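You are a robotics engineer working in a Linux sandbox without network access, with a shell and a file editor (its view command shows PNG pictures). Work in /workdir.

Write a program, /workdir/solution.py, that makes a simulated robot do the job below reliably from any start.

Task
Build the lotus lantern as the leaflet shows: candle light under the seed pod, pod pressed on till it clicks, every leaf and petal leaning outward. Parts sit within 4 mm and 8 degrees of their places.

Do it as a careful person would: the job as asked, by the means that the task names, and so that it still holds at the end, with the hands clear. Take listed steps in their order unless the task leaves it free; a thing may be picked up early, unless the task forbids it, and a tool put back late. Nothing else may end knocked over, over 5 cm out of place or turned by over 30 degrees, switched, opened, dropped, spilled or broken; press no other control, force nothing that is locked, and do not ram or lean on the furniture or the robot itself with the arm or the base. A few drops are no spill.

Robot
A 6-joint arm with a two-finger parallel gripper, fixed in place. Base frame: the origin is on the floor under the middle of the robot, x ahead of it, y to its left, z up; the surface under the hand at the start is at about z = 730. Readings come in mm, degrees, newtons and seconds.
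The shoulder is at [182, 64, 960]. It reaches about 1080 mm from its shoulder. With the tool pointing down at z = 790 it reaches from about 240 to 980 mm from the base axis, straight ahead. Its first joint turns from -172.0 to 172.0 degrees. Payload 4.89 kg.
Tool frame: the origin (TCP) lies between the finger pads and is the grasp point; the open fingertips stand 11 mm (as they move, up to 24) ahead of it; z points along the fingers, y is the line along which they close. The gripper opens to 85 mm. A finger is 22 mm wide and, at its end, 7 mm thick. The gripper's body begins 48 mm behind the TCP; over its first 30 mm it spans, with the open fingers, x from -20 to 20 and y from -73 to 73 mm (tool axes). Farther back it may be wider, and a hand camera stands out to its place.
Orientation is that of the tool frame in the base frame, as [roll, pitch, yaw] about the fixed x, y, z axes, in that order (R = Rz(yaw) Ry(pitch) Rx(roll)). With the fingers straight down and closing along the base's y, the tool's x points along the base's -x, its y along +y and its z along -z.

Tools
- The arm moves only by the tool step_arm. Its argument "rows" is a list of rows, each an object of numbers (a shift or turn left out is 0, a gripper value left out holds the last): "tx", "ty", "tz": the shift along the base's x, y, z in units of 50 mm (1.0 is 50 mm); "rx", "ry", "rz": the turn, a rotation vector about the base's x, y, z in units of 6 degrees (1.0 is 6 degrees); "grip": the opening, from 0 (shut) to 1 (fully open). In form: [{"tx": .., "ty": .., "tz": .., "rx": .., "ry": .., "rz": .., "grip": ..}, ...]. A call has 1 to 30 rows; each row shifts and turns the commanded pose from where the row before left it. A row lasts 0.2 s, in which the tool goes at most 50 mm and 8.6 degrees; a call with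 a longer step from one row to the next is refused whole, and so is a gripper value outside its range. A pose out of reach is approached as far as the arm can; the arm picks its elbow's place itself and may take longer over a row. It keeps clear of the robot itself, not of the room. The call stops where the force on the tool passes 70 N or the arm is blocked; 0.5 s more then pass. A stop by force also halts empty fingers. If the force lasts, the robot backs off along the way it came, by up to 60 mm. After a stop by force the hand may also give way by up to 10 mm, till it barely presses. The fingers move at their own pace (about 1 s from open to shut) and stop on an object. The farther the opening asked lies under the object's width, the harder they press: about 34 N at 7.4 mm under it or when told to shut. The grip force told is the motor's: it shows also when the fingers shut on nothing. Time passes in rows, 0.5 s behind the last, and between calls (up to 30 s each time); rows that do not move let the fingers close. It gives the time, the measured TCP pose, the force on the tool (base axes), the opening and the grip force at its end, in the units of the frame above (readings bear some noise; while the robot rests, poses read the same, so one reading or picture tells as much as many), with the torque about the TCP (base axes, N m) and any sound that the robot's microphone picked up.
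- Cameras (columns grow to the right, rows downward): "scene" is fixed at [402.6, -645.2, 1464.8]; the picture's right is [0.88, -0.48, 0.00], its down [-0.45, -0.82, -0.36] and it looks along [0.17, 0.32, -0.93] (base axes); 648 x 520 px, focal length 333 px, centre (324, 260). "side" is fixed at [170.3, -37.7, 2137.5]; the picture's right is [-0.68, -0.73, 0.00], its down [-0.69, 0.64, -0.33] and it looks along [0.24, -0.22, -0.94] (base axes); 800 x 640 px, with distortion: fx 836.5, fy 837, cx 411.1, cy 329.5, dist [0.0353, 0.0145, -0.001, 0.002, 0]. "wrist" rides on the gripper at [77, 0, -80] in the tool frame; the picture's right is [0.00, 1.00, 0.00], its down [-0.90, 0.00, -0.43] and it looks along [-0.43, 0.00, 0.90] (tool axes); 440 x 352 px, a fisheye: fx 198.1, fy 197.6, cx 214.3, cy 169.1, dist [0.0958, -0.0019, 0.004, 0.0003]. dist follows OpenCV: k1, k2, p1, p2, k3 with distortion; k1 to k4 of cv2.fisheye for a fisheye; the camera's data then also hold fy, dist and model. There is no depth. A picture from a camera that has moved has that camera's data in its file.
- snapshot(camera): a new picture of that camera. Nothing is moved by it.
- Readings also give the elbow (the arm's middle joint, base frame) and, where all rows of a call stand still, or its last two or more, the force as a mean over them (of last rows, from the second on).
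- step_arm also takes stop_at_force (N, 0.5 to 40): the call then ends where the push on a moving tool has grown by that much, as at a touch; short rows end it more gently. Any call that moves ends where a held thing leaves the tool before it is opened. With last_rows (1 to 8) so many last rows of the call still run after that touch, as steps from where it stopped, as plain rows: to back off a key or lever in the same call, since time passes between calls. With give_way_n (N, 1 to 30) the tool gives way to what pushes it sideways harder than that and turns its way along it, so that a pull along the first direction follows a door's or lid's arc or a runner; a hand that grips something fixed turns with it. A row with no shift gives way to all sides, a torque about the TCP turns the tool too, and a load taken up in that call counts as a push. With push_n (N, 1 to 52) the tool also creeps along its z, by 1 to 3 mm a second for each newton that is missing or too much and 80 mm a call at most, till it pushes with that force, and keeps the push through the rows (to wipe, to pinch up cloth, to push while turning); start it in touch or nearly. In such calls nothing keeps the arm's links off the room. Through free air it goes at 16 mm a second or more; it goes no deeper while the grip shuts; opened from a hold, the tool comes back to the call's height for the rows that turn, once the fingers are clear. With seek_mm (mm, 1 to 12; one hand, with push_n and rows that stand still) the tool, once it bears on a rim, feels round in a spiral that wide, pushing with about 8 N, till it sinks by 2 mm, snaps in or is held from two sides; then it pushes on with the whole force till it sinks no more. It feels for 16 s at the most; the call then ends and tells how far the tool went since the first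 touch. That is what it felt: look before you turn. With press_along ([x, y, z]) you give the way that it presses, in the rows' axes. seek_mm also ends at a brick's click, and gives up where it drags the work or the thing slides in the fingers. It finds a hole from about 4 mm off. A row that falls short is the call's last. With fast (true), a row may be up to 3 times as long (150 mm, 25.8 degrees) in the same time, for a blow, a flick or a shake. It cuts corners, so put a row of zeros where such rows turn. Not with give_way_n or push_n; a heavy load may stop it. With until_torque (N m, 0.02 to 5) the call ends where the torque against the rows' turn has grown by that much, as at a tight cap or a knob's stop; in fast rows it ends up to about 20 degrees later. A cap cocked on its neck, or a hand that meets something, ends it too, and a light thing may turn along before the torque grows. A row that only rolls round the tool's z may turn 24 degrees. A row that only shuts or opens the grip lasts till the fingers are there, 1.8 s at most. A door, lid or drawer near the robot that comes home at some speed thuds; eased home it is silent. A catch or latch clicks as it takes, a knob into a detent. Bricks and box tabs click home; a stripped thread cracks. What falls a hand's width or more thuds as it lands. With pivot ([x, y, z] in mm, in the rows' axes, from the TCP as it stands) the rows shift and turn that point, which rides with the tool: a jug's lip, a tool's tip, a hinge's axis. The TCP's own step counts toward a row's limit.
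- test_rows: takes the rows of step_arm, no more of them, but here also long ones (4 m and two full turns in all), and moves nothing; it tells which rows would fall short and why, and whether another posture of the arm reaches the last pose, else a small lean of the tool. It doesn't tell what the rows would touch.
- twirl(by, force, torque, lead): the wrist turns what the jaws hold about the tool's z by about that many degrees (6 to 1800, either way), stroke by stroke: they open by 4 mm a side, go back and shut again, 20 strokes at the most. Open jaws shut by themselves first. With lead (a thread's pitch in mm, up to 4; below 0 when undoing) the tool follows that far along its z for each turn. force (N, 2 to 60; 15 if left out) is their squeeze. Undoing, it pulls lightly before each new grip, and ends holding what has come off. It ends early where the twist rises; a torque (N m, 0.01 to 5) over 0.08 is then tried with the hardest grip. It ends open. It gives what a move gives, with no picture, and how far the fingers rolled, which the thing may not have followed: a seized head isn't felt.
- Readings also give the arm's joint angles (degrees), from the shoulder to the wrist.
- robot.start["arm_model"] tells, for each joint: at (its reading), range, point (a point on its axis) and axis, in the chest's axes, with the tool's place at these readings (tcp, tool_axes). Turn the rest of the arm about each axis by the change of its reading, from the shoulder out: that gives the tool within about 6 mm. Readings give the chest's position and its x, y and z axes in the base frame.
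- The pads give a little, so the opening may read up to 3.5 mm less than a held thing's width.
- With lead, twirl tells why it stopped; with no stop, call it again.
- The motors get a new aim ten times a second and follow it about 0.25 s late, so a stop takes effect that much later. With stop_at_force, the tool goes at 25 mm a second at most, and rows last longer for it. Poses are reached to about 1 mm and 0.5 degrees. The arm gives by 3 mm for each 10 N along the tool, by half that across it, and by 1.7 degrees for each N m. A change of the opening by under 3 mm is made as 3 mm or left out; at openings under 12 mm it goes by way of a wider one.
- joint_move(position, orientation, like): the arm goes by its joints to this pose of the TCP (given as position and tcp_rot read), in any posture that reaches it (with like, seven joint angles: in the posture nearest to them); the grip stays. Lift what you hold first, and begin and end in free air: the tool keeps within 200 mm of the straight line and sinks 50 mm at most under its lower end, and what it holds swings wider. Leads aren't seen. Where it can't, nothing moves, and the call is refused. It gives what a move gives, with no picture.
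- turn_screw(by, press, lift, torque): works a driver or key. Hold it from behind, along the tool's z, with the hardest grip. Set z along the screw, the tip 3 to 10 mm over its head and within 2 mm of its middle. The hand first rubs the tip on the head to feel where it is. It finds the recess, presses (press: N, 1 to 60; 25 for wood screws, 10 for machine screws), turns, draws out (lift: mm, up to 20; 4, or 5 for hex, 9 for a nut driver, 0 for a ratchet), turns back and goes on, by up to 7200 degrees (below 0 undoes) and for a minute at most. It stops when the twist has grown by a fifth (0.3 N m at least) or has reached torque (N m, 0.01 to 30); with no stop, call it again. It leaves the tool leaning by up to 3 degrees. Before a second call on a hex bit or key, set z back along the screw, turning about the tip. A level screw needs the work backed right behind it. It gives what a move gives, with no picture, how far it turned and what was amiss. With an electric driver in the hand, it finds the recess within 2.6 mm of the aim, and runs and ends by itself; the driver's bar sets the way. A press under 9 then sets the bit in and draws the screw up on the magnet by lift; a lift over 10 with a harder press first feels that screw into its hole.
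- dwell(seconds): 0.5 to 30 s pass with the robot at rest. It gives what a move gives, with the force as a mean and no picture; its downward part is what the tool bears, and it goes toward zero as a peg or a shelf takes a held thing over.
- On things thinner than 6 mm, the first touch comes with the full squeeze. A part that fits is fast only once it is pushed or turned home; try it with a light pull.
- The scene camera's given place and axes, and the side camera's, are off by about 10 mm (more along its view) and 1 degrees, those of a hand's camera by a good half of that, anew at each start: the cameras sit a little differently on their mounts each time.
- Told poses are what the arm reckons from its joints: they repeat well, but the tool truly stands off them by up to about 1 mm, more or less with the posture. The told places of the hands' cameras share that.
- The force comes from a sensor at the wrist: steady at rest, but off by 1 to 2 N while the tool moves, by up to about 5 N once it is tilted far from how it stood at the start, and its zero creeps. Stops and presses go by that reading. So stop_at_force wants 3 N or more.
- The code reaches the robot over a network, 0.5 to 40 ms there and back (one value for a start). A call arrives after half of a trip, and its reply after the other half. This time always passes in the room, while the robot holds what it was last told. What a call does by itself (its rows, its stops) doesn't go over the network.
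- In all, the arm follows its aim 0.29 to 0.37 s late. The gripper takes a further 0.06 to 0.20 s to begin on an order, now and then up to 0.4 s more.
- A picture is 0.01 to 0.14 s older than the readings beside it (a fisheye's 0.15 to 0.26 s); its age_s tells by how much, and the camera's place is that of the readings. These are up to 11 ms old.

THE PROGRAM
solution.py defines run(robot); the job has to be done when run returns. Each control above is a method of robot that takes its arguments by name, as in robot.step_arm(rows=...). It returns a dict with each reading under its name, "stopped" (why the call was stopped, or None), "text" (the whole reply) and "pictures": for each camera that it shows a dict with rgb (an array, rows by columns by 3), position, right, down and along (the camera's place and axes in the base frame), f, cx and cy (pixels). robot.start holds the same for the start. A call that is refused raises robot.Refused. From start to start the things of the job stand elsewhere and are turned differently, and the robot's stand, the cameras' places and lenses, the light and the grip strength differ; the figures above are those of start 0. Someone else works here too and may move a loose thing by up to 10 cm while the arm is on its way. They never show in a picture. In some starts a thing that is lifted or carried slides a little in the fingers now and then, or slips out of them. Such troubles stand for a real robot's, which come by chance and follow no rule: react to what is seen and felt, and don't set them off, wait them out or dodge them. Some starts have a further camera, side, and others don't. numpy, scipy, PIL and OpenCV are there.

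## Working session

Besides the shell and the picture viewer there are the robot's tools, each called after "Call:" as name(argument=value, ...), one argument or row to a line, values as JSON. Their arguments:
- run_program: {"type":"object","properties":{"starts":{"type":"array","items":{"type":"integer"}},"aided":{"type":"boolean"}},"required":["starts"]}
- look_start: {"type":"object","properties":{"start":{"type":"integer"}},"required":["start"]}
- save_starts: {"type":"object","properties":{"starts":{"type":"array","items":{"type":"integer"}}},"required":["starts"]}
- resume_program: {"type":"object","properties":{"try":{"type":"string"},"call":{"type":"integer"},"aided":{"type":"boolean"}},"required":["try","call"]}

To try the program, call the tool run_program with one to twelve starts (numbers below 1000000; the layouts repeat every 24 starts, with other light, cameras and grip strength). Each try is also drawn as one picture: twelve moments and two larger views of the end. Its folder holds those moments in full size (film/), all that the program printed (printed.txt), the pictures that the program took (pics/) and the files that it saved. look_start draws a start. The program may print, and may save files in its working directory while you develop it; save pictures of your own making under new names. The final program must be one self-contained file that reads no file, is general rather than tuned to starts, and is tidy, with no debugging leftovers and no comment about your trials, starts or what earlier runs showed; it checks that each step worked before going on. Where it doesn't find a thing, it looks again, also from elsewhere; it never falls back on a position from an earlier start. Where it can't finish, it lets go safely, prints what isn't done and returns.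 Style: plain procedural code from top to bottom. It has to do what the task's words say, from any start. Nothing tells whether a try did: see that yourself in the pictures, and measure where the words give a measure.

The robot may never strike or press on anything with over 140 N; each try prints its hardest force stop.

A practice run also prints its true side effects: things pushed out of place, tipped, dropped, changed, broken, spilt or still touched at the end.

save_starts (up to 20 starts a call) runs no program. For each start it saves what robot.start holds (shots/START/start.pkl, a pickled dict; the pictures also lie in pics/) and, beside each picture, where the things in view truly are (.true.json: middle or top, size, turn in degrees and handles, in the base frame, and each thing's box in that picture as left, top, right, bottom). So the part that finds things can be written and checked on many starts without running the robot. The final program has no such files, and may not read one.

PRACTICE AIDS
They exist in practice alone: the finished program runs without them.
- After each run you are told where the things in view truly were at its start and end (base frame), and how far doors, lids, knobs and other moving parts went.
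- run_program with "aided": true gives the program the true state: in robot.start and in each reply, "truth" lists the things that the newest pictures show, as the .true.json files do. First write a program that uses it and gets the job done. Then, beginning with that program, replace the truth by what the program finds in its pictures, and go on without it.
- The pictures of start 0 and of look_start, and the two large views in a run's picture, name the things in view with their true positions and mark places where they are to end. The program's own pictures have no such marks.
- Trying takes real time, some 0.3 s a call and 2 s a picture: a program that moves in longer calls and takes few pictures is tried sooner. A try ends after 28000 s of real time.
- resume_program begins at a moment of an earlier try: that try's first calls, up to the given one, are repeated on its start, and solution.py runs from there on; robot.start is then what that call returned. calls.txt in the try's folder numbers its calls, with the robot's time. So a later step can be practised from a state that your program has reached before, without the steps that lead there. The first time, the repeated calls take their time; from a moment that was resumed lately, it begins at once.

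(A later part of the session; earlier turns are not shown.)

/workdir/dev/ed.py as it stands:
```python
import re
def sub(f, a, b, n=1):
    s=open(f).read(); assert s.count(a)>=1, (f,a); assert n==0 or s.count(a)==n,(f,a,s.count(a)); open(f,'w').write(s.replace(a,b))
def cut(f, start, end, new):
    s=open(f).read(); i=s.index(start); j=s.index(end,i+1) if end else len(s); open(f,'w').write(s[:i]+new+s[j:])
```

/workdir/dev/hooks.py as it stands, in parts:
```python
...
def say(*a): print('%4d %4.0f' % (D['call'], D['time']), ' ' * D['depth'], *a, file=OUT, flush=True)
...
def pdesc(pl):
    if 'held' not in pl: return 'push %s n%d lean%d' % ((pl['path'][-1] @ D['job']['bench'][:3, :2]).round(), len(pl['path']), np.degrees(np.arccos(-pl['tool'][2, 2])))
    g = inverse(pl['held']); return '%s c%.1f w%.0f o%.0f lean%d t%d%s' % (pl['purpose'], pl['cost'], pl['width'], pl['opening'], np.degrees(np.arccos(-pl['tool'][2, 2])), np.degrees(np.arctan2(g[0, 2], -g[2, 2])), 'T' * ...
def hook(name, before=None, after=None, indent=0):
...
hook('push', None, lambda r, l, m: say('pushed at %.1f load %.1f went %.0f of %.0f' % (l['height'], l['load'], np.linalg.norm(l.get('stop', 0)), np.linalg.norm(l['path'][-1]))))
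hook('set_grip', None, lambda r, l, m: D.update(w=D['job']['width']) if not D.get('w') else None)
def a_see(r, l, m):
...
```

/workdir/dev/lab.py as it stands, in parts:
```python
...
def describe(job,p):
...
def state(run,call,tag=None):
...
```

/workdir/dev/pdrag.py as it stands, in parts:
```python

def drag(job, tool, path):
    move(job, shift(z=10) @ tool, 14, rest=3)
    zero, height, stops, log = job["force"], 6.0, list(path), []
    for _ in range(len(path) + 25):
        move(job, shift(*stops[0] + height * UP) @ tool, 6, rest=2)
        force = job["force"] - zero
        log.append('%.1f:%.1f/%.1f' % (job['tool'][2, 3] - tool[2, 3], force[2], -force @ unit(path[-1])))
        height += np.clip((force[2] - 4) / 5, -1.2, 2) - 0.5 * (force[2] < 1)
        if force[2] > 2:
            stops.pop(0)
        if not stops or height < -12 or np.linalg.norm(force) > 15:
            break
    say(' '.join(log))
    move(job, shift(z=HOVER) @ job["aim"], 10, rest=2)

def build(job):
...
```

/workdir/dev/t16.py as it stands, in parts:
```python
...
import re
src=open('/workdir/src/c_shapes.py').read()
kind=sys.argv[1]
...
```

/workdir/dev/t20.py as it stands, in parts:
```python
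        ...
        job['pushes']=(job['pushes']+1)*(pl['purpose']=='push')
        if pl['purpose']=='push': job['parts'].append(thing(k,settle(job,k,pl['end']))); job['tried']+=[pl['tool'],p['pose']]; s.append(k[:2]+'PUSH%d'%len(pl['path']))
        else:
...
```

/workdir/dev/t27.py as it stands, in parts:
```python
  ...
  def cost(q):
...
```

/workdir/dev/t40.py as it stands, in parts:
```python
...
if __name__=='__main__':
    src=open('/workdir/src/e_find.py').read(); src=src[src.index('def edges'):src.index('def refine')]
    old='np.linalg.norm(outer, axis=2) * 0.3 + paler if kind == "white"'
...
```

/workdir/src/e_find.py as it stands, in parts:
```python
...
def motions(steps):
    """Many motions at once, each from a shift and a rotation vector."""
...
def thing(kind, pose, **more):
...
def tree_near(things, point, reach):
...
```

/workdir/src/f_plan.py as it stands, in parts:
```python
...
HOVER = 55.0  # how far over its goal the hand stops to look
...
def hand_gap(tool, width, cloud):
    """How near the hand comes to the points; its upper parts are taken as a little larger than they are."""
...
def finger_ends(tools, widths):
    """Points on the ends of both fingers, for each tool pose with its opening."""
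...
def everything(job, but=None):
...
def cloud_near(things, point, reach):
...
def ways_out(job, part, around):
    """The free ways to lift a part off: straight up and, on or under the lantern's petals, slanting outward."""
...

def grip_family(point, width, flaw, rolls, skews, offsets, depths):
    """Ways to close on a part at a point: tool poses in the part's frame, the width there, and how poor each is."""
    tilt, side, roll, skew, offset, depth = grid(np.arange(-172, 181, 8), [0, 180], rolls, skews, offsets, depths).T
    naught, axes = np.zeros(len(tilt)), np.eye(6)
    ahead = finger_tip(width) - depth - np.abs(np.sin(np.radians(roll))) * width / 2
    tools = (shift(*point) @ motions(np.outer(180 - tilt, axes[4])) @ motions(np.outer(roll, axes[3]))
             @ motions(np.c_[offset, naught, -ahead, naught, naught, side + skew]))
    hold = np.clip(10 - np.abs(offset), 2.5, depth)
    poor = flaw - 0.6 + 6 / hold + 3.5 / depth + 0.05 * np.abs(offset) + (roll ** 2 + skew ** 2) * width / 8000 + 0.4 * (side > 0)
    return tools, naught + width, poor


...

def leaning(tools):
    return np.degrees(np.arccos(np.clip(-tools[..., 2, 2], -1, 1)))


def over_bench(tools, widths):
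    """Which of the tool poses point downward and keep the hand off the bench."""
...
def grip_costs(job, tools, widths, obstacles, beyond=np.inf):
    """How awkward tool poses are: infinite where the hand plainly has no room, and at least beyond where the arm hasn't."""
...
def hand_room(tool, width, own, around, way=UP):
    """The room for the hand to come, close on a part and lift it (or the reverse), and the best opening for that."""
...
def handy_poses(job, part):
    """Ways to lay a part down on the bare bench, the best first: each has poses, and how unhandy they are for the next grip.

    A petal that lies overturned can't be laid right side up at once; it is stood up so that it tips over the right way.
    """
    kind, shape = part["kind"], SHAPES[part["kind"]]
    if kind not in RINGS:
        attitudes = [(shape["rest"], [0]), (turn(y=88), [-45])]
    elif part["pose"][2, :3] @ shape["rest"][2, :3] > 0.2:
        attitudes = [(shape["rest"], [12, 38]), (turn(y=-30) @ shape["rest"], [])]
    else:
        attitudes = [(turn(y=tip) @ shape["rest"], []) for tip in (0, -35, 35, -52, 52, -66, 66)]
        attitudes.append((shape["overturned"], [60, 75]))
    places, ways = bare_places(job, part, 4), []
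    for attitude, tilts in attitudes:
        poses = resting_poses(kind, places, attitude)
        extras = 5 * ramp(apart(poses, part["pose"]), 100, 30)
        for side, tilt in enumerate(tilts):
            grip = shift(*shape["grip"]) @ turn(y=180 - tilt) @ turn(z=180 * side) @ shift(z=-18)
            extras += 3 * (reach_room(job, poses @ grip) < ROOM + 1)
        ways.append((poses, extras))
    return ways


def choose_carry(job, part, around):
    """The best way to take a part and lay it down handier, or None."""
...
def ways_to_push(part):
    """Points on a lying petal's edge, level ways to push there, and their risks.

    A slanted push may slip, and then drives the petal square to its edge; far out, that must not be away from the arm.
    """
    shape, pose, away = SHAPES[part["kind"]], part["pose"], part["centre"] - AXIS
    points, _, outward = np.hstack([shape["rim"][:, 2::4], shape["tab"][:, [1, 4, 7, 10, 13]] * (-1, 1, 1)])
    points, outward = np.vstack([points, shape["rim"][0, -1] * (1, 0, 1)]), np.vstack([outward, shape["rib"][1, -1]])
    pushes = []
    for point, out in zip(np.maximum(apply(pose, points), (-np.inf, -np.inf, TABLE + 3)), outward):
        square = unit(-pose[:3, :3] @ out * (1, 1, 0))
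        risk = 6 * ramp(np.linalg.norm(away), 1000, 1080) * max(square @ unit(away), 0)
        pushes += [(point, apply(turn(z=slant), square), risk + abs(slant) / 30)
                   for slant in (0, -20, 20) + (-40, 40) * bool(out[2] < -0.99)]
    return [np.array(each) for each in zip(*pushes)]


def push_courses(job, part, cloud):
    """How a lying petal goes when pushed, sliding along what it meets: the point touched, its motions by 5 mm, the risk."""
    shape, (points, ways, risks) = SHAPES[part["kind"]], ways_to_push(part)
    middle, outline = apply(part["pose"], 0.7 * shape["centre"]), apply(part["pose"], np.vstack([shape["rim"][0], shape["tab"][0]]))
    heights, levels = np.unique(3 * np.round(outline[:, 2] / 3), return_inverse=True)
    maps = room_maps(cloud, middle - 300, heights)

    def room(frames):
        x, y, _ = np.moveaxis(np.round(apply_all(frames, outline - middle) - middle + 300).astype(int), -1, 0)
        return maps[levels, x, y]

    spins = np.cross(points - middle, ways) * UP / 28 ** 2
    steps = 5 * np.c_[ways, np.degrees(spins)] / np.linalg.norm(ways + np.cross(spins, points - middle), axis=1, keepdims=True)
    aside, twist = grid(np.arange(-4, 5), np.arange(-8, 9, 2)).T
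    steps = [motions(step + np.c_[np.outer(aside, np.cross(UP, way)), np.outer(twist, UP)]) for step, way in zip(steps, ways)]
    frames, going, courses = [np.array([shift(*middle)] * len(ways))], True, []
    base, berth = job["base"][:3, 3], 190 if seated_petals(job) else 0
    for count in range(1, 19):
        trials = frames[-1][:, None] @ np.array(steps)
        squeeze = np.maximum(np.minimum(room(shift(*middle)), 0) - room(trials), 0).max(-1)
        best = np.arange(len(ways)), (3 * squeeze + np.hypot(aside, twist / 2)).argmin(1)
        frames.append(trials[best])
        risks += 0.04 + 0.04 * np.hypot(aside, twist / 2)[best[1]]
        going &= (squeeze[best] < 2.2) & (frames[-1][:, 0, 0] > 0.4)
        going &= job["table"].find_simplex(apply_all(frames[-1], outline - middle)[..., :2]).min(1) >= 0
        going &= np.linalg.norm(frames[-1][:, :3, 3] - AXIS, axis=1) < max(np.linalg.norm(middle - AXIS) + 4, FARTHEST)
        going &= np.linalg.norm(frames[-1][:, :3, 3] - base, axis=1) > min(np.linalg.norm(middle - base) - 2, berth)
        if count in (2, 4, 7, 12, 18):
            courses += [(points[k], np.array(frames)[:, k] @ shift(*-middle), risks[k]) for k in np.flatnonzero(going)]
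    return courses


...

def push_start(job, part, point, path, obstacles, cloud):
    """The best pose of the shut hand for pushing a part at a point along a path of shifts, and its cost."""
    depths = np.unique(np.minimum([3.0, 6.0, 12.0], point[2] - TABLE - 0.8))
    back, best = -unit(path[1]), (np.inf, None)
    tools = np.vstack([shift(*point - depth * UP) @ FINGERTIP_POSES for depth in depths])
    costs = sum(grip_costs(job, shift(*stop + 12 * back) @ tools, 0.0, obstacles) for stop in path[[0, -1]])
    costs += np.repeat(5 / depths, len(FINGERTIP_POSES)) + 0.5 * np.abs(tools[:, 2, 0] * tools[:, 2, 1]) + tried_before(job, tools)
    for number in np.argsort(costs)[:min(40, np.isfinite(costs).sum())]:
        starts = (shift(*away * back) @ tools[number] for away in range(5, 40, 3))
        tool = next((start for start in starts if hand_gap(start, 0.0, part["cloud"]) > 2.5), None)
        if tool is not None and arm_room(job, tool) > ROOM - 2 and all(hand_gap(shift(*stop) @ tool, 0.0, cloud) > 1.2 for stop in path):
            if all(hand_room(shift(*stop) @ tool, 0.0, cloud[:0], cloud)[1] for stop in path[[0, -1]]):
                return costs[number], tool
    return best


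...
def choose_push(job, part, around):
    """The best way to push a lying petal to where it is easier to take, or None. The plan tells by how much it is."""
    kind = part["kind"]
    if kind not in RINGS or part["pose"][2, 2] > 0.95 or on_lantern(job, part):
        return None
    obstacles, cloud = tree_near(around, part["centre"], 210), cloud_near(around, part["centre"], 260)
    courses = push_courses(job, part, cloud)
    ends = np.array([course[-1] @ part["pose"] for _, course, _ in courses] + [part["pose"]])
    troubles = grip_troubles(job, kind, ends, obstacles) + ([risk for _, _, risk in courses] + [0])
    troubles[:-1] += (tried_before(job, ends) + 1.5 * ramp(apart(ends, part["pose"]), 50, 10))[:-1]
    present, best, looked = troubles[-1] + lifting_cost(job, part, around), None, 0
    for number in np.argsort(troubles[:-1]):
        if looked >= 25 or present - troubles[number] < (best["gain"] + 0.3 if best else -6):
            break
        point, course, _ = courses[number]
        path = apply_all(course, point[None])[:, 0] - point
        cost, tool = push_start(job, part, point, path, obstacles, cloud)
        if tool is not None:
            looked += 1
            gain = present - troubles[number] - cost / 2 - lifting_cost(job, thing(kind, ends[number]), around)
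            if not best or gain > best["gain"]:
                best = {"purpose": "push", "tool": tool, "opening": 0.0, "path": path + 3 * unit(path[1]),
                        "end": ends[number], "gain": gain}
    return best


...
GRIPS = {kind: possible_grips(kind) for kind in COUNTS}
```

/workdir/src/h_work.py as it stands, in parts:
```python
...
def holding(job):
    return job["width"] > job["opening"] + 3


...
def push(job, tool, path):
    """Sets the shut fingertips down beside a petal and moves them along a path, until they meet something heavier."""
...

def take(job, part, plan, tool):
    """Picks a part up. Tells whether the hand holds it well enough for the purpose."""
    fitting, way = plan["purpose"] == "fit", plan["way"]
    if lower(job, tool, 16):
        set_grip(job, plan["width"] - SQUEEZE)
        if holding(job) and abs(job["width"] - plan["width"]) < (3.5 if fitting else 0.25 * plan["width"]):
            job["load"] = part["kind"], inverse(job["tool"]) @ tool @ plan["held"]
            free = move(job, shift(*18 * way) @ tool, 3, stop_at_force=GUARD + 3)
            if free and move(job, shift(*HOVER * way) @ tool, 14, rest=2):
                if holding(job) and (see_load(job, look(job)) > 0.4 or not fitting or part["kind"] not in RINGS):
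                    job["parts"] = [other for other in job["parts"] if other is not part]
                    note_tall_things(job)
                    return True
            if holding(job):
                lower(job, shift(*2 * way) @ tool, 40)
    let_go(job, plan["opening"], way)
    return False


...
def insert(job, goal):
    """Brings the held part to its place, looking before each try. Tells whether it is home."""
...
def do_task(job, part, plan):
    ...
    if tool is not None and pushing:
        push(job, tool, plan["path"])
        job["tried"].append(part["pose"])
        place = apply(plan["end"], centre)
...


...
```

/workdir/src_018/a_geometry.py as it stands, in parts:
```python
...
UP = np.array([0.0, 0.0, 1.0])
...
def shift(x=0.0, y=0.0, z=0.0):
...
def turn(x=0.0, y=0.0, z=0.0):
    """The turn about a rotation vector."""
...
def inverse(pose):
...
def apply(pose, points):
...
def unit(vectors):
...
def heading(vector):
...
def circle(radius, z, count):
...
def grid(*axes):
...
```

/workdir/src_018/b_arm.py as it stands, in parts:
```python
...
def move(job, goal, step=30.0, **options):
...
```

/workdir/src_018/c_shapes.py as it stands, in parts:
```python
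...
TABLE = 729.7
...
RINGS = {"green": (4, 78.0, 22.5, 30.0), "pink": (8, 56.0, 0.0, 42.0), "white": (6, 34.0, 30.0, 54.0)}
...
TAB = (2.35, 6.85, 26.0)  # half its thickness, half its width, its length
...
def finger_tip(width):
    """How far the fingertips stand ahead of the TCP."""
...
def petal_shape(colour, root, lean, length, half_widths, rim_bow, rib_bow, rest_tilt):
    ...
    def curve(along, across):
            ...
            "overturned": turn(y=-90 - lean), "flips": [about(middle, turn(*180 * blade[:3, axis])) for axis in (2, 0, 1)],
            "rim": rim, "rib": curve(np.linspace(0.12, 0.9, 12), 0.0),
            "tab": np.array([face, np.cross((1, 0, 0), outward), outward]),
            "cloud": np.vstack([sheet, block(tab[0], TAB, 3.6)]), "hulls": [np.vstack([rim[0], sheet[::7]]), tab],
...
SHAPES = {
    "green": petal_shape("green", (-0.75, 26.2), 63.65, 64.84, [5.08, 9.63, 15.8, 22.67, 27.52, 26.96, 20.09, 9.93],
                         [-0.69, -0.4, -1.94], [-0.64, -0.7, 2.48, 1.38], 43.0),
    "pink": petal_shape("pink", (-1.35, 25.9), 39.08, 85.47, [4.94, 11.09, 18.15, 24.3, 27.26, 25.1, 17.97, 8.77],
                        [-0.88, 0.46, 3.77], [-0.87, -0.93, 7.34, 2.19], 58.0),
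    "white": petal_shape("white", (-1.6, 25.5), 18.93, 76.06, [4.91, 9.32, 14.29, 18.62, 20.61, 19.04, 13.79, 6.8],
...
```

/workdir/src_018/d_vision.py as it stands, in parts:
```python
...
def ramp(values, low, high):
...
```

```bash
cd /workdir; cat runs/020_start*/out.txt | grep -v "parts\|calib" | cut -c11-230
```

```text
 DRAG white(175,-337,z6 r1070 t73) spot 0 lean 38 toolup [ 0.  -0.6 -0.8]
 6.4:-0.1/-0.1 5.4:-0.2/-0.1 3.5:-0.1/-0.2 2.3:-0.1/-0.3 1.4:-0.2/-0.1 -0.4:-0.2/0.1 -1.3:-0.2/0.0 -1.7:1.4/-0.1 -1.8:2.3/0.0 -1.8:3.5/2.6 -1.9:4.0/2.5 -1.8:3.5/2.4 -1.9:4.0/2.4 -3.9:1.4/0.3 -3.9:0.5/0.1 -4.1:2.9/0.1 -6.
   by [-49.9  -3.2] spot moved [-13.8   1.4] rot -1
 DRAG white(35,-368,z5 r994 t72) spot 1 lean 38 toolup [ 0.6  0.  -0.8]
 6.4:0.1/-0.2 4.4:0.2/-0.1 3.4:0.2/-0.0 2.4:0.2/-0.1 1.8:1.9/-0.0 1.8:2.8/0.4 2.0:3.9/1.9 2.1:5.0/2.6 2.3:4.4/2.4 2.5:5.0/2.7 3.0:4.7/2.5 3.2:5.1/2.2 3.2:5.3/2.9 3.4:4.7/2.5 3.4:4.8/2.7 3.7:5.2/2.9
   by [-47.7  14.9] spot moved [-41.   12.3] rot 2
 DRAG pink(130,44,z8 r822 t57) spot 2 lean 3 toolup [ 0.1  0.  -1. ]
 6.1:0.2/-0.1 5.1:0.1/-0.2 3.1:0.3/-0.3 2.8:1.9/-0.2 2.8:2.3/-0.1 3.0:3.1/1.5 3.2:3.9/2.2 3.3:4.2/2.4 3.5:4.1/2.1 3.8:4.5/1.9 3.8:4.6/2.2 4.2:5.9/2.5 4.6:5.5/2.9 4.6:5.4/2.9 4.6:6.0/3.4
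   by [-43.7 -24.2] spot moved [-36.2 -17.6] rot -1
 DRAG green(-225,-308,z14 r793 t42) spot 0 lean 38 toolup [ 0.6  0.  -0.8]
 6.0:0.0/-0.0 5.1:-0.0/-0.1 3.9:-0.0/0.0 2.9:0.1/0.1 1.0:-0.0/0.2 0.1:-0.0/-0.0 -0.7:0.9/-0.1 -1.0:4.1/-0.7 -2.9:-0.2/0.2 -3.3:0.7/0.0 -3.5:2.1/-0.1 -5.5:-0.4/0.1 -6.4:-0.3/0.2 -6.8:3.3/-0.7 -8.1:-0.2/0.1 -9.1:-0.2/0.2 -
 rack green rack moved 0.0 q0.10
   by [-37.5  33. ] spot moved [ 0.1 -0.2] rot 0
 DRAG green(-206,-204,z14 r715 t43) spot 1 lean 3 toolup [ 0.1  0.  -1. ]
 6.2:0.1/-0.1 5.1:0.1/-0.2 4.2:0.1/-0.1 3.4:2.6/-0.7 2.5:0.0/0.1 1.7:1.4/-0.1 1.6:2.4/0.3 0.4:0.1/0.1 -0.5:1.9/0.3 -0.5:2.6/0.6 -1.8:1.9/0.6 -1.8:1.5/0.4 -1.9:2.4/0.2 -2.9:0.1/-0.1 -3.6:1.9/-0.1 -3.6:2.5/0.0 -4.7:0.7/-0.
 rack white rack moved 0.0 q0.14
   by [49.5  7.1] spot moved [ 0.1 -0.1] rot -0
 DRAG green(-315,-187,z14 r643 t43) spot 2 lean 38 toolup [ 0.6  0.  -0.8]
 6.6:0.3/-0.2 5.0:0.3/-0.1 3.7:0.2/-0.2 2.9:0.4/-0.2 2.1:0.9/-0.3 1.4:4.3/-0.5 0.5:1.2/0.3 0.4:2.7/-0.1 -0.4:1.8/0.6 -0.4:1.3/0.3 -0.7:2.5/0.2 -1.7:1.7/0.3 -1.7:0.8/0.1 -2.2:2.8/-0.0 -2.9:1.9/0.4 -3.1:3.0/-0.1 -4.0:1.1/-
   by [ 26.8 -42.2] spot moved [-0.2 -0.3] rot -1
 DRAG white(-165,-51,z6 r626 t71) spot 0 lean 3 toolup [ 0.1  0.  -1. ]
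 5.8:0.0/-0.0 4.9:0.1/-0.0 3.2:0.0/-0.0 2.0:-0.0/0.1 1.0:0.1/-0.0 -0.5:0.4/-0.0 -0.6:2.9/-0.4 -1.0:2.5/1.1 -0.9:4.8/1.8 -1.8:0.1/-0.1 -3.2:1.5/-0.8 -3.3:1.7/-0.9 -3.7:2.0/-1.1 -4.5:0.4/-0.3 -5.7:0.1/-0.3 -7.6:-0.0/-0.2 -
   by [-17.2  46.9] spot moved [-0.7 -2. ] rot 1
 END cpu16 mem268
 DRAG green(233,-279,z14 r1040 t43) spot 0 lean 38 toolup [ 0.  -0.6 -0.8]
 8.4:2.4/-0.7 6.0:-1.9/1.3 4.4:-0.9/0.9 2.6:-0.7/1.0 1.4:-0.7/0.8 0.4:-0.2/0.7 0.0:1.3/-0.8 0.0:1.8/0.3 0.0:1.8/0.6 0.0:3.1/0.6 -0.7:2.2/0.5 -2.1:1.3/0.5 -2.1:1.1/0.4 -2.0:1.4/-1.0 -3.6:1.4/-0.3 -3.7:1.3/-0.2 -3.9:1.9/-0
   by [  3.8 -49.9] spot moved [0.3 2.5] rot -0
 DRAG white(102,-364,z7 r1004 t72) spot 1 lean 38 toolup [ 0.6  0.  -0.8]
 6.1:1.1/0.1 5.3:1.2/-0.1 5.3:1.3/-0.2 4.2:1.0/0.1 4.2:1.0/0.1 3.1:0.7/-0.3 2.3:0.0/0.0 1.2:1.2/0.1 1.1:2.5/0.1 1.3:3.3/1.2 1.3:4.4/2.5 1.4:4.3/2.3 1.8:4.6/2.4 1.8:5.5/3.0 2.6:4.4/2.2 2.8:5.4/1.9 2.8:5.1/2.6 3.3:4.8/2.6 
   by [-43.8  24.2] spot moved [-33.9  17.6] rot 2
 DRAG green(-34,-389,z14 r938 t42) spot 2 lean 16 toolup [ 0.3  0.  -1. ]
 6.8:0.5/-0.3 5.8:0.1/-0.3 3.7:0.2/-0.4 3.3:1.2/-0.2 3.1:2.5/-0.2 3.3:2.9/1.1 3.1:4.9/2.4 3.7:4.0/1.4 3.8:4.1/2.7 3.5:4.3/2.0 3.3:3.7/1.8 2.4:1.3/0.2 2.1:1.8/-0.0 2.0:1.9/-0.1 1.9:2.9/-0.5 0.9:2.0/-0.5 0.6:2.6/-0.6 -0.1:
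   by [-27.9 -41.5] spot moved [-11.3  -7.5] rot -7
 DRAG white(-217,-301,z6 r768 t71) spot 0 lean 38 toolup [ 0.6  0.  -0.8]
 6.5:0.4/-0.7 5.4:0.6/-0.6 4.5:0.7/-0.6 2.3:0.7/-0.5 1.4:0.3/-0.2 0.6:0.4/-0.4 0.1:2.3/0.2 0.6:3.9/0.9 0.0:3.4/0.2 -0.5:2.8/-0.2 -1.7:0.3/-0.4 -2.8:0.3/0.1 -3.7:0.4/-0.2 -4.8:0.2/-0.2 -6.7:0.1/0.0 -7.6:-0.0/0.1 -8.8:-0.1
 rack green rack moved 0.0 q0.03
   by [-18.  -46.6] spot moved [-5.5  1.4] rot -7
 DRAG pink(108,345,z8 r678 t58) spot 1 lean 3 toolup [ 0.1  0.  -1. ]
 6.3:-0.1/0.6 5.1:1.2/0.1 5.0:2.3/0.1 5.6:3.4/1.8 5.8:4.1/3.1 5.6:4.7/3.1 5.8:5.3/3.3 5.8:4.6/2.8 6.1:4.9/2.9 6.2:5.0/3.1 6.3:4.6/3.1 6.5:3.0/2.4 6.3:4.7/2.8
   by [-49.9   3.5] spot moved [-46.5   2.8] rot -0
 DRAG white(-221,-146,z6 r632 t71) spot 2 lean 38 toolup [ 0.6  0.  -0.8]
 6.6:0.1/-0.1 5.6:0.3/0.2 3.7:0.5/0.0 2.7:0.8/0.0 2.3:2.6/-0.0 2.0:2.6/1.3 1.7:3.3/1.9 2.0:3.9/2.1 1.8:3.3/1.5 1.8:3.0/1.7 1.8:3.4/2.1 1.7:3.3/1.8 1.5:3.0/1.5 1.0:2.4/1.1 0.4:2.2/0.8
   by [ 18.5 -46.4] spot moved [  8.2 -26. ] rot 2
 DRAG white(-203,0,z7 r528 t71) spot 0 lean 3 toolup [ 0.1  0.  -1. ]
 6.5:-0.3/-0.3 5.5:-0.5/-0.2 4.4:-0.3/0.0 2.3:-0.3/-0.6 1.3:-0.1/-0.2 0.1:2.4/-0.6 -0.0:2.9/0.6 -0.2:3.7/1.3 -0.1:3.7/1.8 -0.0:3.5/1.9 -0.0:3.5/1.5 0.3:3.0/1.7 -0.9:-0.3/-0.2 -2.0:2.7/-0.0 -2.8:-0.3/-0.5 -3.8:1.7/-0.6 -3
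 rack pink rack moved 0.0 q0.38
   by [ 48.1 -13.8] spot moved [21.7 -6.9] rot -2
 END cpu15 mem272
```

```bash
cd /workdir/dev; sed -n 1,30p ../src/a_geometry.py; grep -n '"grip"\|"width"\]' ../src/*.py | grep -v 'job\["width"\]\|plan\["width"\]' | cut -c1-170
```

```text
"""Builds the lotus lantern: candle light, seed pod, four leaves, eight pink and six white petals.

Lengths are mm, angles degrees, forces N. A pose is a 4 x 4 matrix in the robot's base frame.
"""
import cv2
import numpy as np
from scipy.interpolate import CubicSpline
from scipy.spatial import Delaunay, cKDTree
from scipy.spatial.transform import Rotation

UP = np.array([0.0, 0.0, 1.0])


# ---------------------------------------------------------------- poses

def shift(x=0.0, y=0.0, z=0.0):
    pose = np.eye(4)
    pose[:3, 3] = x, y, z
    return pose


def turn(x=0.0, y=0.0, z=0.0):
    """The turn about a rotation vector."""
    pose = np.eye(4)
    pose[:3, :3] = cv2.Rodrigues(np.radians([float(x), float(y), float(z)]))[0]
    return pose


def inverse(pose):
    return np.linalg.inv(pose)
../src/b_arm.py:54:            rows[0]["grip"] = job["opening"] / 85
../src/c_shapes.py:83:    return {"centre": centre, "grip": centre, "width": 2 * half_width(widest) + 0.2, "rest": turn(y=rest_tilt),
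../src/c_shapes.py:99:    return {"centre": height / 2 * UP, "grip": grip_height * UP, "width": 2 * widest, "rest": np.eye(4),
../src/d_vision.py:20:    for piece in hand_pieces(view["width"]):
../src/e_find.py:323:        shares = cv2.GaussianBlur(chart(hints, cells, [colour])[0], (0, 0), SHAPES[kind]["width"] / 30)
../src/f_plan.py:144:    point, width = SHAPES[kind]["grip"], SHAPES[kind]["width"]
../src/f_plan.py:322:            grip = shift(*shape["grip"]) @ turn(y=180 - tilt) @ turn(z=180 * side) @ shift(z=-18)
../src/g_look.py:268:    others, pivot = tree_near(job["parts"], known[:3, 3], 130), apply(held, shape["grip"])
```

```bash
cd /workdir/dev; cp -r ../src ../src_019; cat > e.py <<'EOF'
from ed import *
A='/workdir/src/a_geometry.py'; C='/workdir/src/c_shapes.py'; E='/workdir/src/e_find.py'; F='/workdir/src/f_plan.py'; G='/workdir/src/g_look.py'; H='/workdir/src/h_work.py'
sub(A,'''from scipy.spatial.transform import Rotation
''','''from scipy.spatial.transform import Rotation
from scipy.special import softmax
''')
sub(C,'''            "rim": rim, "rib": curve(np.linspace(0.12, 0.9, 12), 0.0),
''','''            "blade": turn(y=lean), "rim": rim, "rib": curve(np.linspace(0.12, 0.9, 12), 0.0),
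''')
cut(F,'def grip_family','def leaning','''def grip_family(outline, frame, flaw, rolls, skews, offsets, depths):
    """Ways to close on an outline about along a frame's y: tool poses in the part's frame, widths, and how poor each is."""
    tilt, side, roll, skew, offset, depth = grid(np.arange(-172, 181, 8), [0, 180], rolls, skews, offsets, depths).T
    axes = np.eye(6)
    tools = frame @ motions(np.outer(180 - tilt, axes[4])) @ motions(np.outer(roll, axes[3])) @ motions(np.outer(side + skew, axes[5]))
    spots = outline @ tools[:, :3, :3]
    touches = [np.einsum("nk,nki->ni", softmax(sign * spots[..., 1], axis=1), spots) for sign in (4, -4)]
    middle, (aside, across, ahead) = np.mean(touches, 0), np.abs(touches[0] - touches[1]).T / 2
    tools[:, :3, 3] = np.einsum("nij,nj->ni", tools[:, :3, :3], middle + np.c_[offset, 0 * depth, ahead + depth - finger_tip(2 * across)])
    margin, slant = 11 - np.abs(offset) - aside, np.degrees(np.arctan2(np.hypot(aside, ahead), across))
    poor = flaw - 0.6 + 6 / np.clip(margin - 1, 2, depth) + 3.5 / depth + 0.05 * np.abs(offset) + slant ** 2 * across / 4000 + side / 450
    return [each[margin > 2.5] for each in (tools, 2 * across, poor)]


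def possible_grips(kind):
    """Grips that are good for fitting a part, and all that will carry it.

    A petal is fitted rim to rim, where it is widest. It may also be carried askew, by its tab, or pinched flat.
    """
    shape, square, sides = SHAPES[kind], np.eye(4), grid([0], [-1, 1], [0])
    widest = shape["grip"] + shape["width"] / 2 * sides
    if kind not in RINGS:
        return dict.fromkeys(("fit", "carry"), grip_family(widest, square, 0, [0], [0], [0, -5, 5], [6, 10, 15]))
    rim, normal, flat = shape["rim"][0], shape["blade"][:3, 0], turn(z=90)
    families = [grip_family(widest, square, 0, [0, -7, 7], [0], [0, -2, 2, -4, 4, -5.5, 5.5, -7, 7], [2.5, 3.3, 4.2, 5.5, 7]),
                grip_family(rim, square, 0.5, np.arange(-24, 25, 8), [0], [0, -5, 5, -8, 8], [2.8, 5])]
    families += [grip_family(rim, turn(*sign * angle * normal), 0.7, np.arange(-16, 17, 8), [0], [0, -3, 3, -6, 6], [3, 6])
                 for angle in ((12, 24, 36, 48) if kind == "green" else (9, 18)) for sign in (-1, 1)]
    families += [grip_family(z * UP + TAB[1] * sides, square, 0.5, np.arange(-30, 31, 15), [0], [0], [2.5, 4, 6]) for z in (1, 7, 13)]
    for point, frame in [(11 * UP, flat)] + [(shape["grip"] + 3 * normal + 9 * side, shape["blade"] @ flat) for side in sides]:
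        families.append(grip_family(point + apply(frame, TAB[0] * sides), frame, 2, [0, -12, 12], [0], [0], [3, 7]))
    return {"fit": families[0], "carry": [np.concatenate(each) for each in zip(*families)]}


''')
sub(F,'''        attitudes.append((shape["overturned"], [60, 75]))
''','''        attitudes.append((shape["overturned"], [60, 75]))
    if kind in RINGS and abs(part["pose"][2, 1]) > 0.4:
        attitudes.insert(1, (turn(x=np.copysign(52, part["pose"][2, 1])) @ shape["rest"], []))
''')
sub(F,'''    A petal that lies overturned can't be laid right side up at once; it is stood up so that it tips over the right way.
''','''    A petal that lies overturned or on edge can't be laid flat at once; it is stood up so that it tips over the right way.
''')
sub(H,'job["opening"] + 3','job["opening"] + 2')
sub(H,'(3.5 if fitting else 0.25 * plan["width"])','(3.5 if fitting else 8)')
EOF
python3 e.py; cat > t73.py <<'EOF'
import time; t=time.time()
from lab import *
print(time.time()-t,{k:[len(v[p][0]) for p in v] for k,v in GRIPS.items()})
def show(job,pl,k):
    if not pl: return print(None)
    g=inverse(pl['held']); print(pl['purpose'],'c%.1f w%.1f o%.1f lean%.0f'%(pl['cost'],pl['width'],pl['opening'],leaning(pl['tool'])),'y',g[:3,1],'z',g[:3,2],'tip',apply(g,finger_tip(pl['width'])*UP),pl['way'])
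def at(run,call):
    job=state(run,call,'task'); job['load']=None; job['tried']=[]; k,pose=job['part']; p=min(job['parts'],key=lambda q:np.linalg.norm(q['pose']-pose)); return job,p
if __name__=='__main__':
  for run,call in [('019_start322',1053),('019_start315',185),('019_start315',280),('019_start315',479),('019_start315',549),('019_start315',736),('019_start315',769),('019_start316',161),('018_start307',412),('019_start332',310),('019_start321',1268)]:
    job,p=at(run,call); t=time.time(); print(run,call,describe(job,p),end=' '); pl=choose_carry(job,p,everything(job,p)); print('%.1fs'%(time.time()-t),end=' '); show(job,pl,p['kind'])
EOF
python3 t73.py
```

```text
1.1494479179382324 {'candle': [810, 810], 'pod': [810, 810], 'green': [12150, 51040], 'pink': [12150, 32880], 'white': [12150, 30304]}
019_start322 1053 white(45,-216,z17 r861 roll48) 0.4s None
019_start315 185 white(102,-364,z6 r1003 roll3) 0.1s carry c7.4 w41.0 o56.0 lean51 y [-0. -1.  0.] z [ 0.83 -0.    0.56] tip [11.38  0.   63.21] [0. 0. 1.]
019_start315 280 green(234,-279,z13 r1040 roll1) 0.4s carry c8.6 w57.0 o63.0 lean49 y [0.65 0.52 0.56] z [ 0.16  0.63 -0.76] tip [28.63  1.35 37.65] [0. 0. 1.]
019_start315 479 green(216,-275,z13 r1023 roll1) 0.4s carry c6.2 w54.6 o69.6 lean44 y [0.52 0.76 0.39] z [ 0.09  0.41 -0.91] tip [26.43  2.59 37.11] [0. 0. 1.]
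019_start315 549 green(202,-271,z13 r1010 roll1) 0.3s carry c3.0 w54.4 o69.4 lean38 y [0.35 0.88 0.32] z [ 0.15  0.28 -0.95] tip [25.11  4.1  32.52] [0. 0. 1.]
019_start315 736 green(190,-228,z14 r973 roll-6) 0.6s carry c5.9 w54.7 o69.7 lean41 y [-0.53  0.81 -0.26] z [ 0.13 -0.22 -0.97] tip [24.31 -2.92 37.9 ] [0. 0. 1.]
019_start315 769 green(189,-215,z13 r965 roll-1) 1.7s carry c6.5 w56.2 o71.2 lean12 y [ 0.67 -0.67  0.33] z [ 0.54  0.12 -0.83] tip [29.91  2.07 39.15] [0. 0. 1.]
019_start316 161 green(229,-308,z14 r1024 roll0) 0.3s carry c3.3 w54.5 o69.5 lean36 y [-0.4  -0.86 -0.3 ] z [ 0.91 -0.33 -0.27] tip [33.14 -3.09 42.41] [0. 0. 1.]
018_start307 412 green(61,-375,z13 r1017 roll0) 0.2s carry c5.3 w54.6 o69.6 lean44 y [0.52 0.76 0.39] z [ 0.09  0.41 -0.91] tip [24.15  5.33 34.81] [0. 0. 1.]
019_start332 310 white(175,-336,z6 r1070 roll-1) 0.1s None
019_start321 1268 white(52,-120,z6 r809 roll0) 0.5s None
```

```bash
cd /workdir/dev; cat > t74.py <<'EOF'
from t73 import *
job,p=at('019_start322',1053); A=everything(job,p); print(list(ways_out(job,p,A)))
g,w,poor=GRIPS['white']['carry']; m=w<6; T=p['pose']@g[m]; print(m.sum(),over_bench(T,w[m]).sum()); c=grip_costs(job,T,w[m],tree_near(A,p['centre'],160)); I=np.flatnonzero(np.isfinite(c)); print(len(I))
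cl=cloud_near(A,p['centre'],210)
for i in I[np.argsort(c[I])][:400:25]:
    print('%.1f'%c[i],'%.0f'%leaning(T[i]),apply(g[m][i],24.6*UP),hand_room(T[i],w[m][i],p['cloud'],cl),[round(hand_gap(T[i],o,p['cloud']),1) for o in (8,11,15,20)],[round(hand_gap(T[i],o,cl),1) for o in (5,8,11,15,20)])
for G,e in handy_poses(job,p): print(G[0][2,:3],over_bench(G[0]@g[m][I],w[m][I]).sum())
print(p['pose'][2,:3]@SHAPES['white']['rest'][2,:3], np.ptp(p['cloud'][:,2]),p['cloud'][:,2].max()-TABLE)
EOF
python3 t74.py | sed 's/np.float64//g'
```

```text
0.6826181411743164 {'candle': [810, 810], 'pod': [810, 810], 'green': [12150, 51040], 'pink': [12150, 32880], 'white': [12150, 30304]}
[array([0., 0., 1.])]
1620 212
33
0.3 29 [14.82  1.83 54.05] ((-0.6828659214758588), None) [(-1.6), (-0.2), (1.8), (4.1)] [(-0.8), (-1.4), (-2.1), (-2.9), (-4.0)]
1.8 37 [15.31  6.14 52.93] ((-1.7580881439465799), None) [(-2.2), (-1.0), (0.9), (3.0)] [(-1.8), (-1.8), (-1.8), (-1.8), (-1.8)]
[-0.95  0.    0.31] 0
[-0.59  0.79  0.19] 5
[-0.6  0.   0.8] 0
[-0.96  0.   -0.29] 0
[-0.34  0.    0.94] 3
[-0.83  0.   -0.56] 0
[-0.1   0.    0.99] 6
[-0.67  0.   -0.74] 2
[ 0.95  0.   -0.32] 0
-0.6559520278571348 31.667571259693318 33.42070852689619
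```

```bash
cd /workdir/dev; cat > e.py <<'EOF'
from ed import *
F='/workdir/src/f_plan.py'
cut(F,'    for point, frame in [(11 * UP','    return {"fit": families[0]','''    pinches = [(shape["grip"] + normal + (shape["width"] / 2 - 4) * side, shape["blade"] @ flat) for side in sides] + [(11 * UP, flat)]
    families += [grip_family(point + apply(frame, TAB[0] * sides), frame, 2, np.arange(-24, 25, 12), [0], [0], [2.5, 6, 11])
                 for point, frame in pinches]
''')
EOF
python3 e.py; python3 t74.py | sed 's/np.float64//g' | head -12; python3 t73.py | head -2
```

```text
0.820624828338623 {'candle': [810, 810], 'pod': [810, 810], 'green': [12150, 53470], 'pink': [12150, 35310], 'white': [12150, 32734]}
[array([0., 0., 1.])]
4050 442
117
0.0 16 [-1.36 -3.01 11.53] ((-1.6051132259368863), None) [(-1.4), (-0.2), (1.8), (4.2)] [(-1.6), (-2.0), (-2.4), (-2.6), (-3.2)]
0.1 22 [12.96 13.88 54.27] ((-0.1343833901964857), (19.293663352381767)) [(0.2), (0.8), (2.1), (3.8)] [(2.4), (2.4), (2.3), (2.2), (2.0)]
0.3 29 [14.09 13.91 55.2 ] ((1.8238973534296221), (8.09729362856006)) [(1.5), (2.2), (4.1), (5.4)] [(2.1), (1.3), (0.4), (-0.7), (-2.2)]
0.6 38 [10.53 12.37 51.56] ((2.465848791448031), (19.293663352381767)) [(-1.6), (-0.2), (1.0), (2.4)] [(3.5), (3.3), (3.0), (2.2), (1.4)]
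1.6 28 [-0.6  -2.67 11.87] ((-1.765655847730855), None) [(-0.4), (1.1), (3.1), (5.6)] [(-1.8), (-2.6), (-2.9), (-3.2), (-3.1)]
[-0.95  0.    0.31] 0
[-0.59  0.79  0.19] 31
[-0.6  0.   0.8] 0
0.834869384765625 {'candle': [810, 810], 'pod': [810, 810], 'green': [12150, 53470], 'pink': [12150, 35310], 'white': [12150, 32734]}
019_start322 1053 white(45,-216,z17 r861 roll48) 0.2s carry c4.1 w4.6 o14.6 lean35 y [-0.95  0.2   0.26] z [-0.1  -0.93  0.35] tip [13.98 10.68 57.21] [0. 0. 1.]
```

```bash
cd /workdir/dev; cat > e.py <<'EOF'
from ed import *
A='/workdir/src/a_geometry.py'; C='/workdir/src/c_shapes.py'; E='/workdir/src/e_find.py'; F='/workdir/src/f_plan.py'; G='/workdir/src/g_look.py'; H='/workdir/src/h_work.py'
sub(F,'''        pushes += [(point, apply(turn(z=slant), square), risk + abs(slant) / 30)
                   for slant in (0, -20, 20) + (-40, 40) * bool(out[2] < -0.99)]
    return [np.array(each) for each in zip(*pushes)]
''','''        pushes += [(point, apply(turn(z=slant), square), risk + abs(slant) / 30, "push")
                   for slant in (0, -20, 20) + (-40, 40) * bool(out[2] < -0.99)]
    return pushes


def ways_to_drag(part):
    """Points in the hollow of a petal that lies flat on the bench, and ways to drag it by them. Downhill, fingers slip."""
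    shape, pose = SHAPES[part["kind"]], part["pose"]
    if pose[2, :3] @ shape["rest"][2, :3] < 0.985 or part["cloud"][:, 2].min() > TABLE + 3:
        return []
    points, tangents, _ = shape["rib"][:, [1, 2, 4, 6]]
    return [(point, way, 0.0, "drag") for point, along in zip(apply(pose, points), tangents @ pose[:3, :3].T)
            for way in circle(1, 0, 16) if (way @ along) * along[2] > 0.4 * abs(along[2]) - 0.04]
''')
sub(F,'''        risk = 6 * ramp(np.linalg.norm(away), 1000, 1080) * max(square @ unit(away), 0)
''','''        risk = 6 * ramp(np.linalg.norm(away), 1000, 1080) * max(square @ unit(away) + 0.4, 0)
''')
sub(F,'''    """How a lying petal goes when pushed, sliding along what it meets: the point touched, its motions by 5 mm, the risk."""
    shape, (points, ways, risks) = SHAPES[part["kind"]], ways_to_push(part)
''','''    """How a lying petal goes when pushed or dragged, sliding along what it meets.

    Gives for each course the point touched, the petal's motions by 5 mm, the risk, and which of the two it is.
    """
    shape, (points, ways, risks, sorts) = SHAPES[part["kind"]], map(np.array, zip(*ways_to_push(part) + ways_to_drag(part)))
''')
sub(F,'''    spins = np.cross(points - middle, ways) * UP / 28 ** 2
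''','''    spins = np.cross(points - middle, ways) * np.outer(sorts == "push", UP) / 33 ** 2
''')
sub(F,'shift(*-middle), risks[k]) for k','shift(*-middle), risks[k], sorts[k]) for k')
sub(F,'''def push_start(job, part, point, path, obstacles, cloud):
    """The best pose of the shut hand for pushing a part at a point along a path of shifts, and its cost."""
    depths = np.unique(np.minimum([3.0, 6.0, 12.0], point[2] - TABLE - 0.8))
    back, best = -unit(path[1]), (np.inf, None)
''','''def push_start(job, part, sort, point, path, obstacles, cloud):
    """The best pose of the shut hand for pushing or dragging a part by a point along a path of shifts, and its cost."""
    depths, back = np.unique(np.minimum([3.0, 6.0, 12.0], point[2] - TABLE - 0.8)), -unit(path[1])
    if sort == "drag":
        depths, back = np.array([8.0]), UP
''')
sub(F,'''                return costs[number], tool
    return best
''','''                return costs[number], tool
    return np.inf, None
''')
sub(F,'for _, course, _ in courses]','for _, course, _, _ in courses]')
sub(F,'for _, _, risk in courses]','for _, _, risk, _ in courses]')
sub(F,'point, course, _ = courses[number]','point, course, _, sort = courses[number]')
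sub(F,'push_start(job, part, point, path, obstacles, cloud)\n        if','push_start(job, part, sort, point, path, obstacles, cloud)\n        if')
sub(F,'''                        "end": ends[number], "gain": gain}''','''                        "on top": sort == "drag", "end": ends[number], "gain": gain}''')
sub(F,'''    """The best way to push a lying petal to where it is easier to take, or None. The plan tells by how much it is."""''','''    """The best way to push or drag a lying petal to where it is easier to take, or None. The plan tells by how much it is."""''')
sub(H,'''def take(job, part, plan, tool):''','''def drag(job, tool, path):
    """Presses the shut fingertips lightly on a petal and draws it along a path, until it is held back."""
    move(job, shift(z=6) @ tool, 14, rest=4)
    zero, height, stops = job["force"], 1.0, list(path)
    while stops and height > -11 and move(job, shift(*stops[0] + height * UP) @ tool, 6, rest=2):
        force = job["force"] - zero
        if np.linalg.norm(force[:2]) > 5:
            break
        height += np.clip(force[2] / 5 - 0.8, -0.8, 2)
        if force[2] > 2:
            stops.pop(0)
    move(job, shift(z=HOVER) @ job["aim"], 10, rest=2)


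def take(job, part, plan, tool):''')
sub(H,'''        push(job, tool, plan["path"])
''','''        (drag if plan["on top"] else push)(job, tool, plan["path"])
''')
sub('/workdir/dev/hooks.py',"return 'push %s n%d lean%d' % (","return 'push' + 'D' * int(pl['on top']) + ' %s n%d lean%d' % (")
sub('/workdir/dev/hooks.py',"hook('set_grip'","hook('drag', None, lambda r, l, m: say('dragged at %.1f left %d of %d' % (l['height'], len(l['stops']), len(l['path'])), l.get('force')))\nhook('set_grip'")
sub('/workdir/dev/t20.py',"k[:2]+'PUSH%d'%len","k[:2]+('DRAG%d' if pl['on top'] else 'PUSH%d')%len")
EOF
python3 e.py; cat > t75.py <<'EOF'
from t73 import *
for run,call in [('019_start332',310),('019_start332',336),('019_start332',428),('019_start332',464),('019_start332',554),('019_start315',185),('019_start315',280),('019_start315',736),('019_start314',322),('019_start316',958),('019_start317',1156),('018_start307',344),('018_start300',403)]:
    job,p=at(run,call); t=time.time(); print(run,call,describe(job,p),end=' '); pl=choose_push(job,p,everything(job,p)); print('%.1fs'%(time.time()-t),end=' ')
    if pl:
        F=turn(z=heading(p['centre']-p['pose'][:3,3]))[:3,:2]
        print('drag' if pl['on top'] else 'push','gain %.1f lean %.0f'%(pl['gain'],leaning(pl['tool'])),'at',(finger_ends(pl['tool'],np.array(0.)).mean(0)-p['pose'][:3,3])@F,'by',pl['path'][-1]@F,describe(job,thing(p['kind'],pl['end'])))
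    else: print(None)
EOF
python3 t75.py
```

```text
0.9643943309783936 {'candle': [810, 810], 'pod': [810, 810], 'green': [12150, 53470], 'pink': [12150, 35310], 'white': [12150, 32734]}
019_start332 310 white(175,-336,z6 r1070 roll-1) 8.1s push gain 0.9 lean 46 at [ 5.92 25.27] by [  4.59 -37.31] white(167,-337,z6 r1065 roll-1)
019_start332 336 white(167,-340,z6 r1066 roll-1) 7.1s drag gain 1.1 lean 38 at [41.19  1.59] by [-35.22  14.26] white(167,-305,z6 r1043 roll-1)
019_start332 428 white(151,-347,z4 r1059 roll-2) 4.2s drag gain -2.6 lean 38 at [40.75  2.27] by [-13.85  18.36] white(165,-333,z4 r1060 roll-2)
019_start332 464 white(207,-317,z4 r1081 roll-1) 16.8s drag gain -4.2 lean 46 at [44.78  3.28] by [ -7.9  -10.32] white(200,-310,z4 r1072 roll-1)
019_start332 554 white(201,-336,z4 r1089 roll-2) 11.6s push gain -10.0 lean 38 at [  7.79 -17.86] by [-0.65 12.99] white(203,-336,z4 r1090 roll-2)
019_start315 185 white(102,-364,z6 r1003 roll3) 2.8s push gain 6.4 lean 38 at [116.77  12.84] by [-78.66 -43.99] white(44,-377,z6 r975 roll3)
019_start315 280 green(234,-279,z13 r1040 roll1) 4.6s push gain 9.7 lean 54 at [15.7  38.79] by [ 41.71 -45.8 ] green(184,-259,z13 r988 roll1)
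019_start315 736 green(190,-228,z14 r973 roll-6) 6.4s drag gain 2.9 lean 28 at [47.84  1.14] by [-15.11  34.87] green(203,-260,z14 r1004 roll-6)
019_start314 322 white(-90,-406,z5 r1017 roll-1) 2.7s drag gain 16.1 lean 28 at [56.4   2.15] by [ -9.23 -92.54] white(-173,-372,z5 r943 roll-1)
019_start316 958 white(121,-334,z5 r961 roll2) 1.7s drag gain 15.3 lean 16 at [64.85 -1.88] by [-43.37  71.62] white(38,-327,z5 r898 roll2)
019_start317 1156 white(51,-378,z5 r976 roll-2) 1.7s push gain 17.6 lean 28 at [29.3  36.92] by [ 39.05 -84.4 ] white(-36,-364,z5 r903 roll-2)
018_start307 344 green(110,-389,z14 r1062 roll0) 5.4s push gain 11.0 lean 54 at [ 6.69 26.27] by [ 17.76 -58.41] green(86,-381,z14 r1039 roll0)
018_start300 403 white(63,-393,z6 r998 roll-4) 1.9s push gain 15.7 lean 28 at [17.23 33.25] by [ 17.09 -58.6 ] white(41,-386,z6 r979 roll-4)
```

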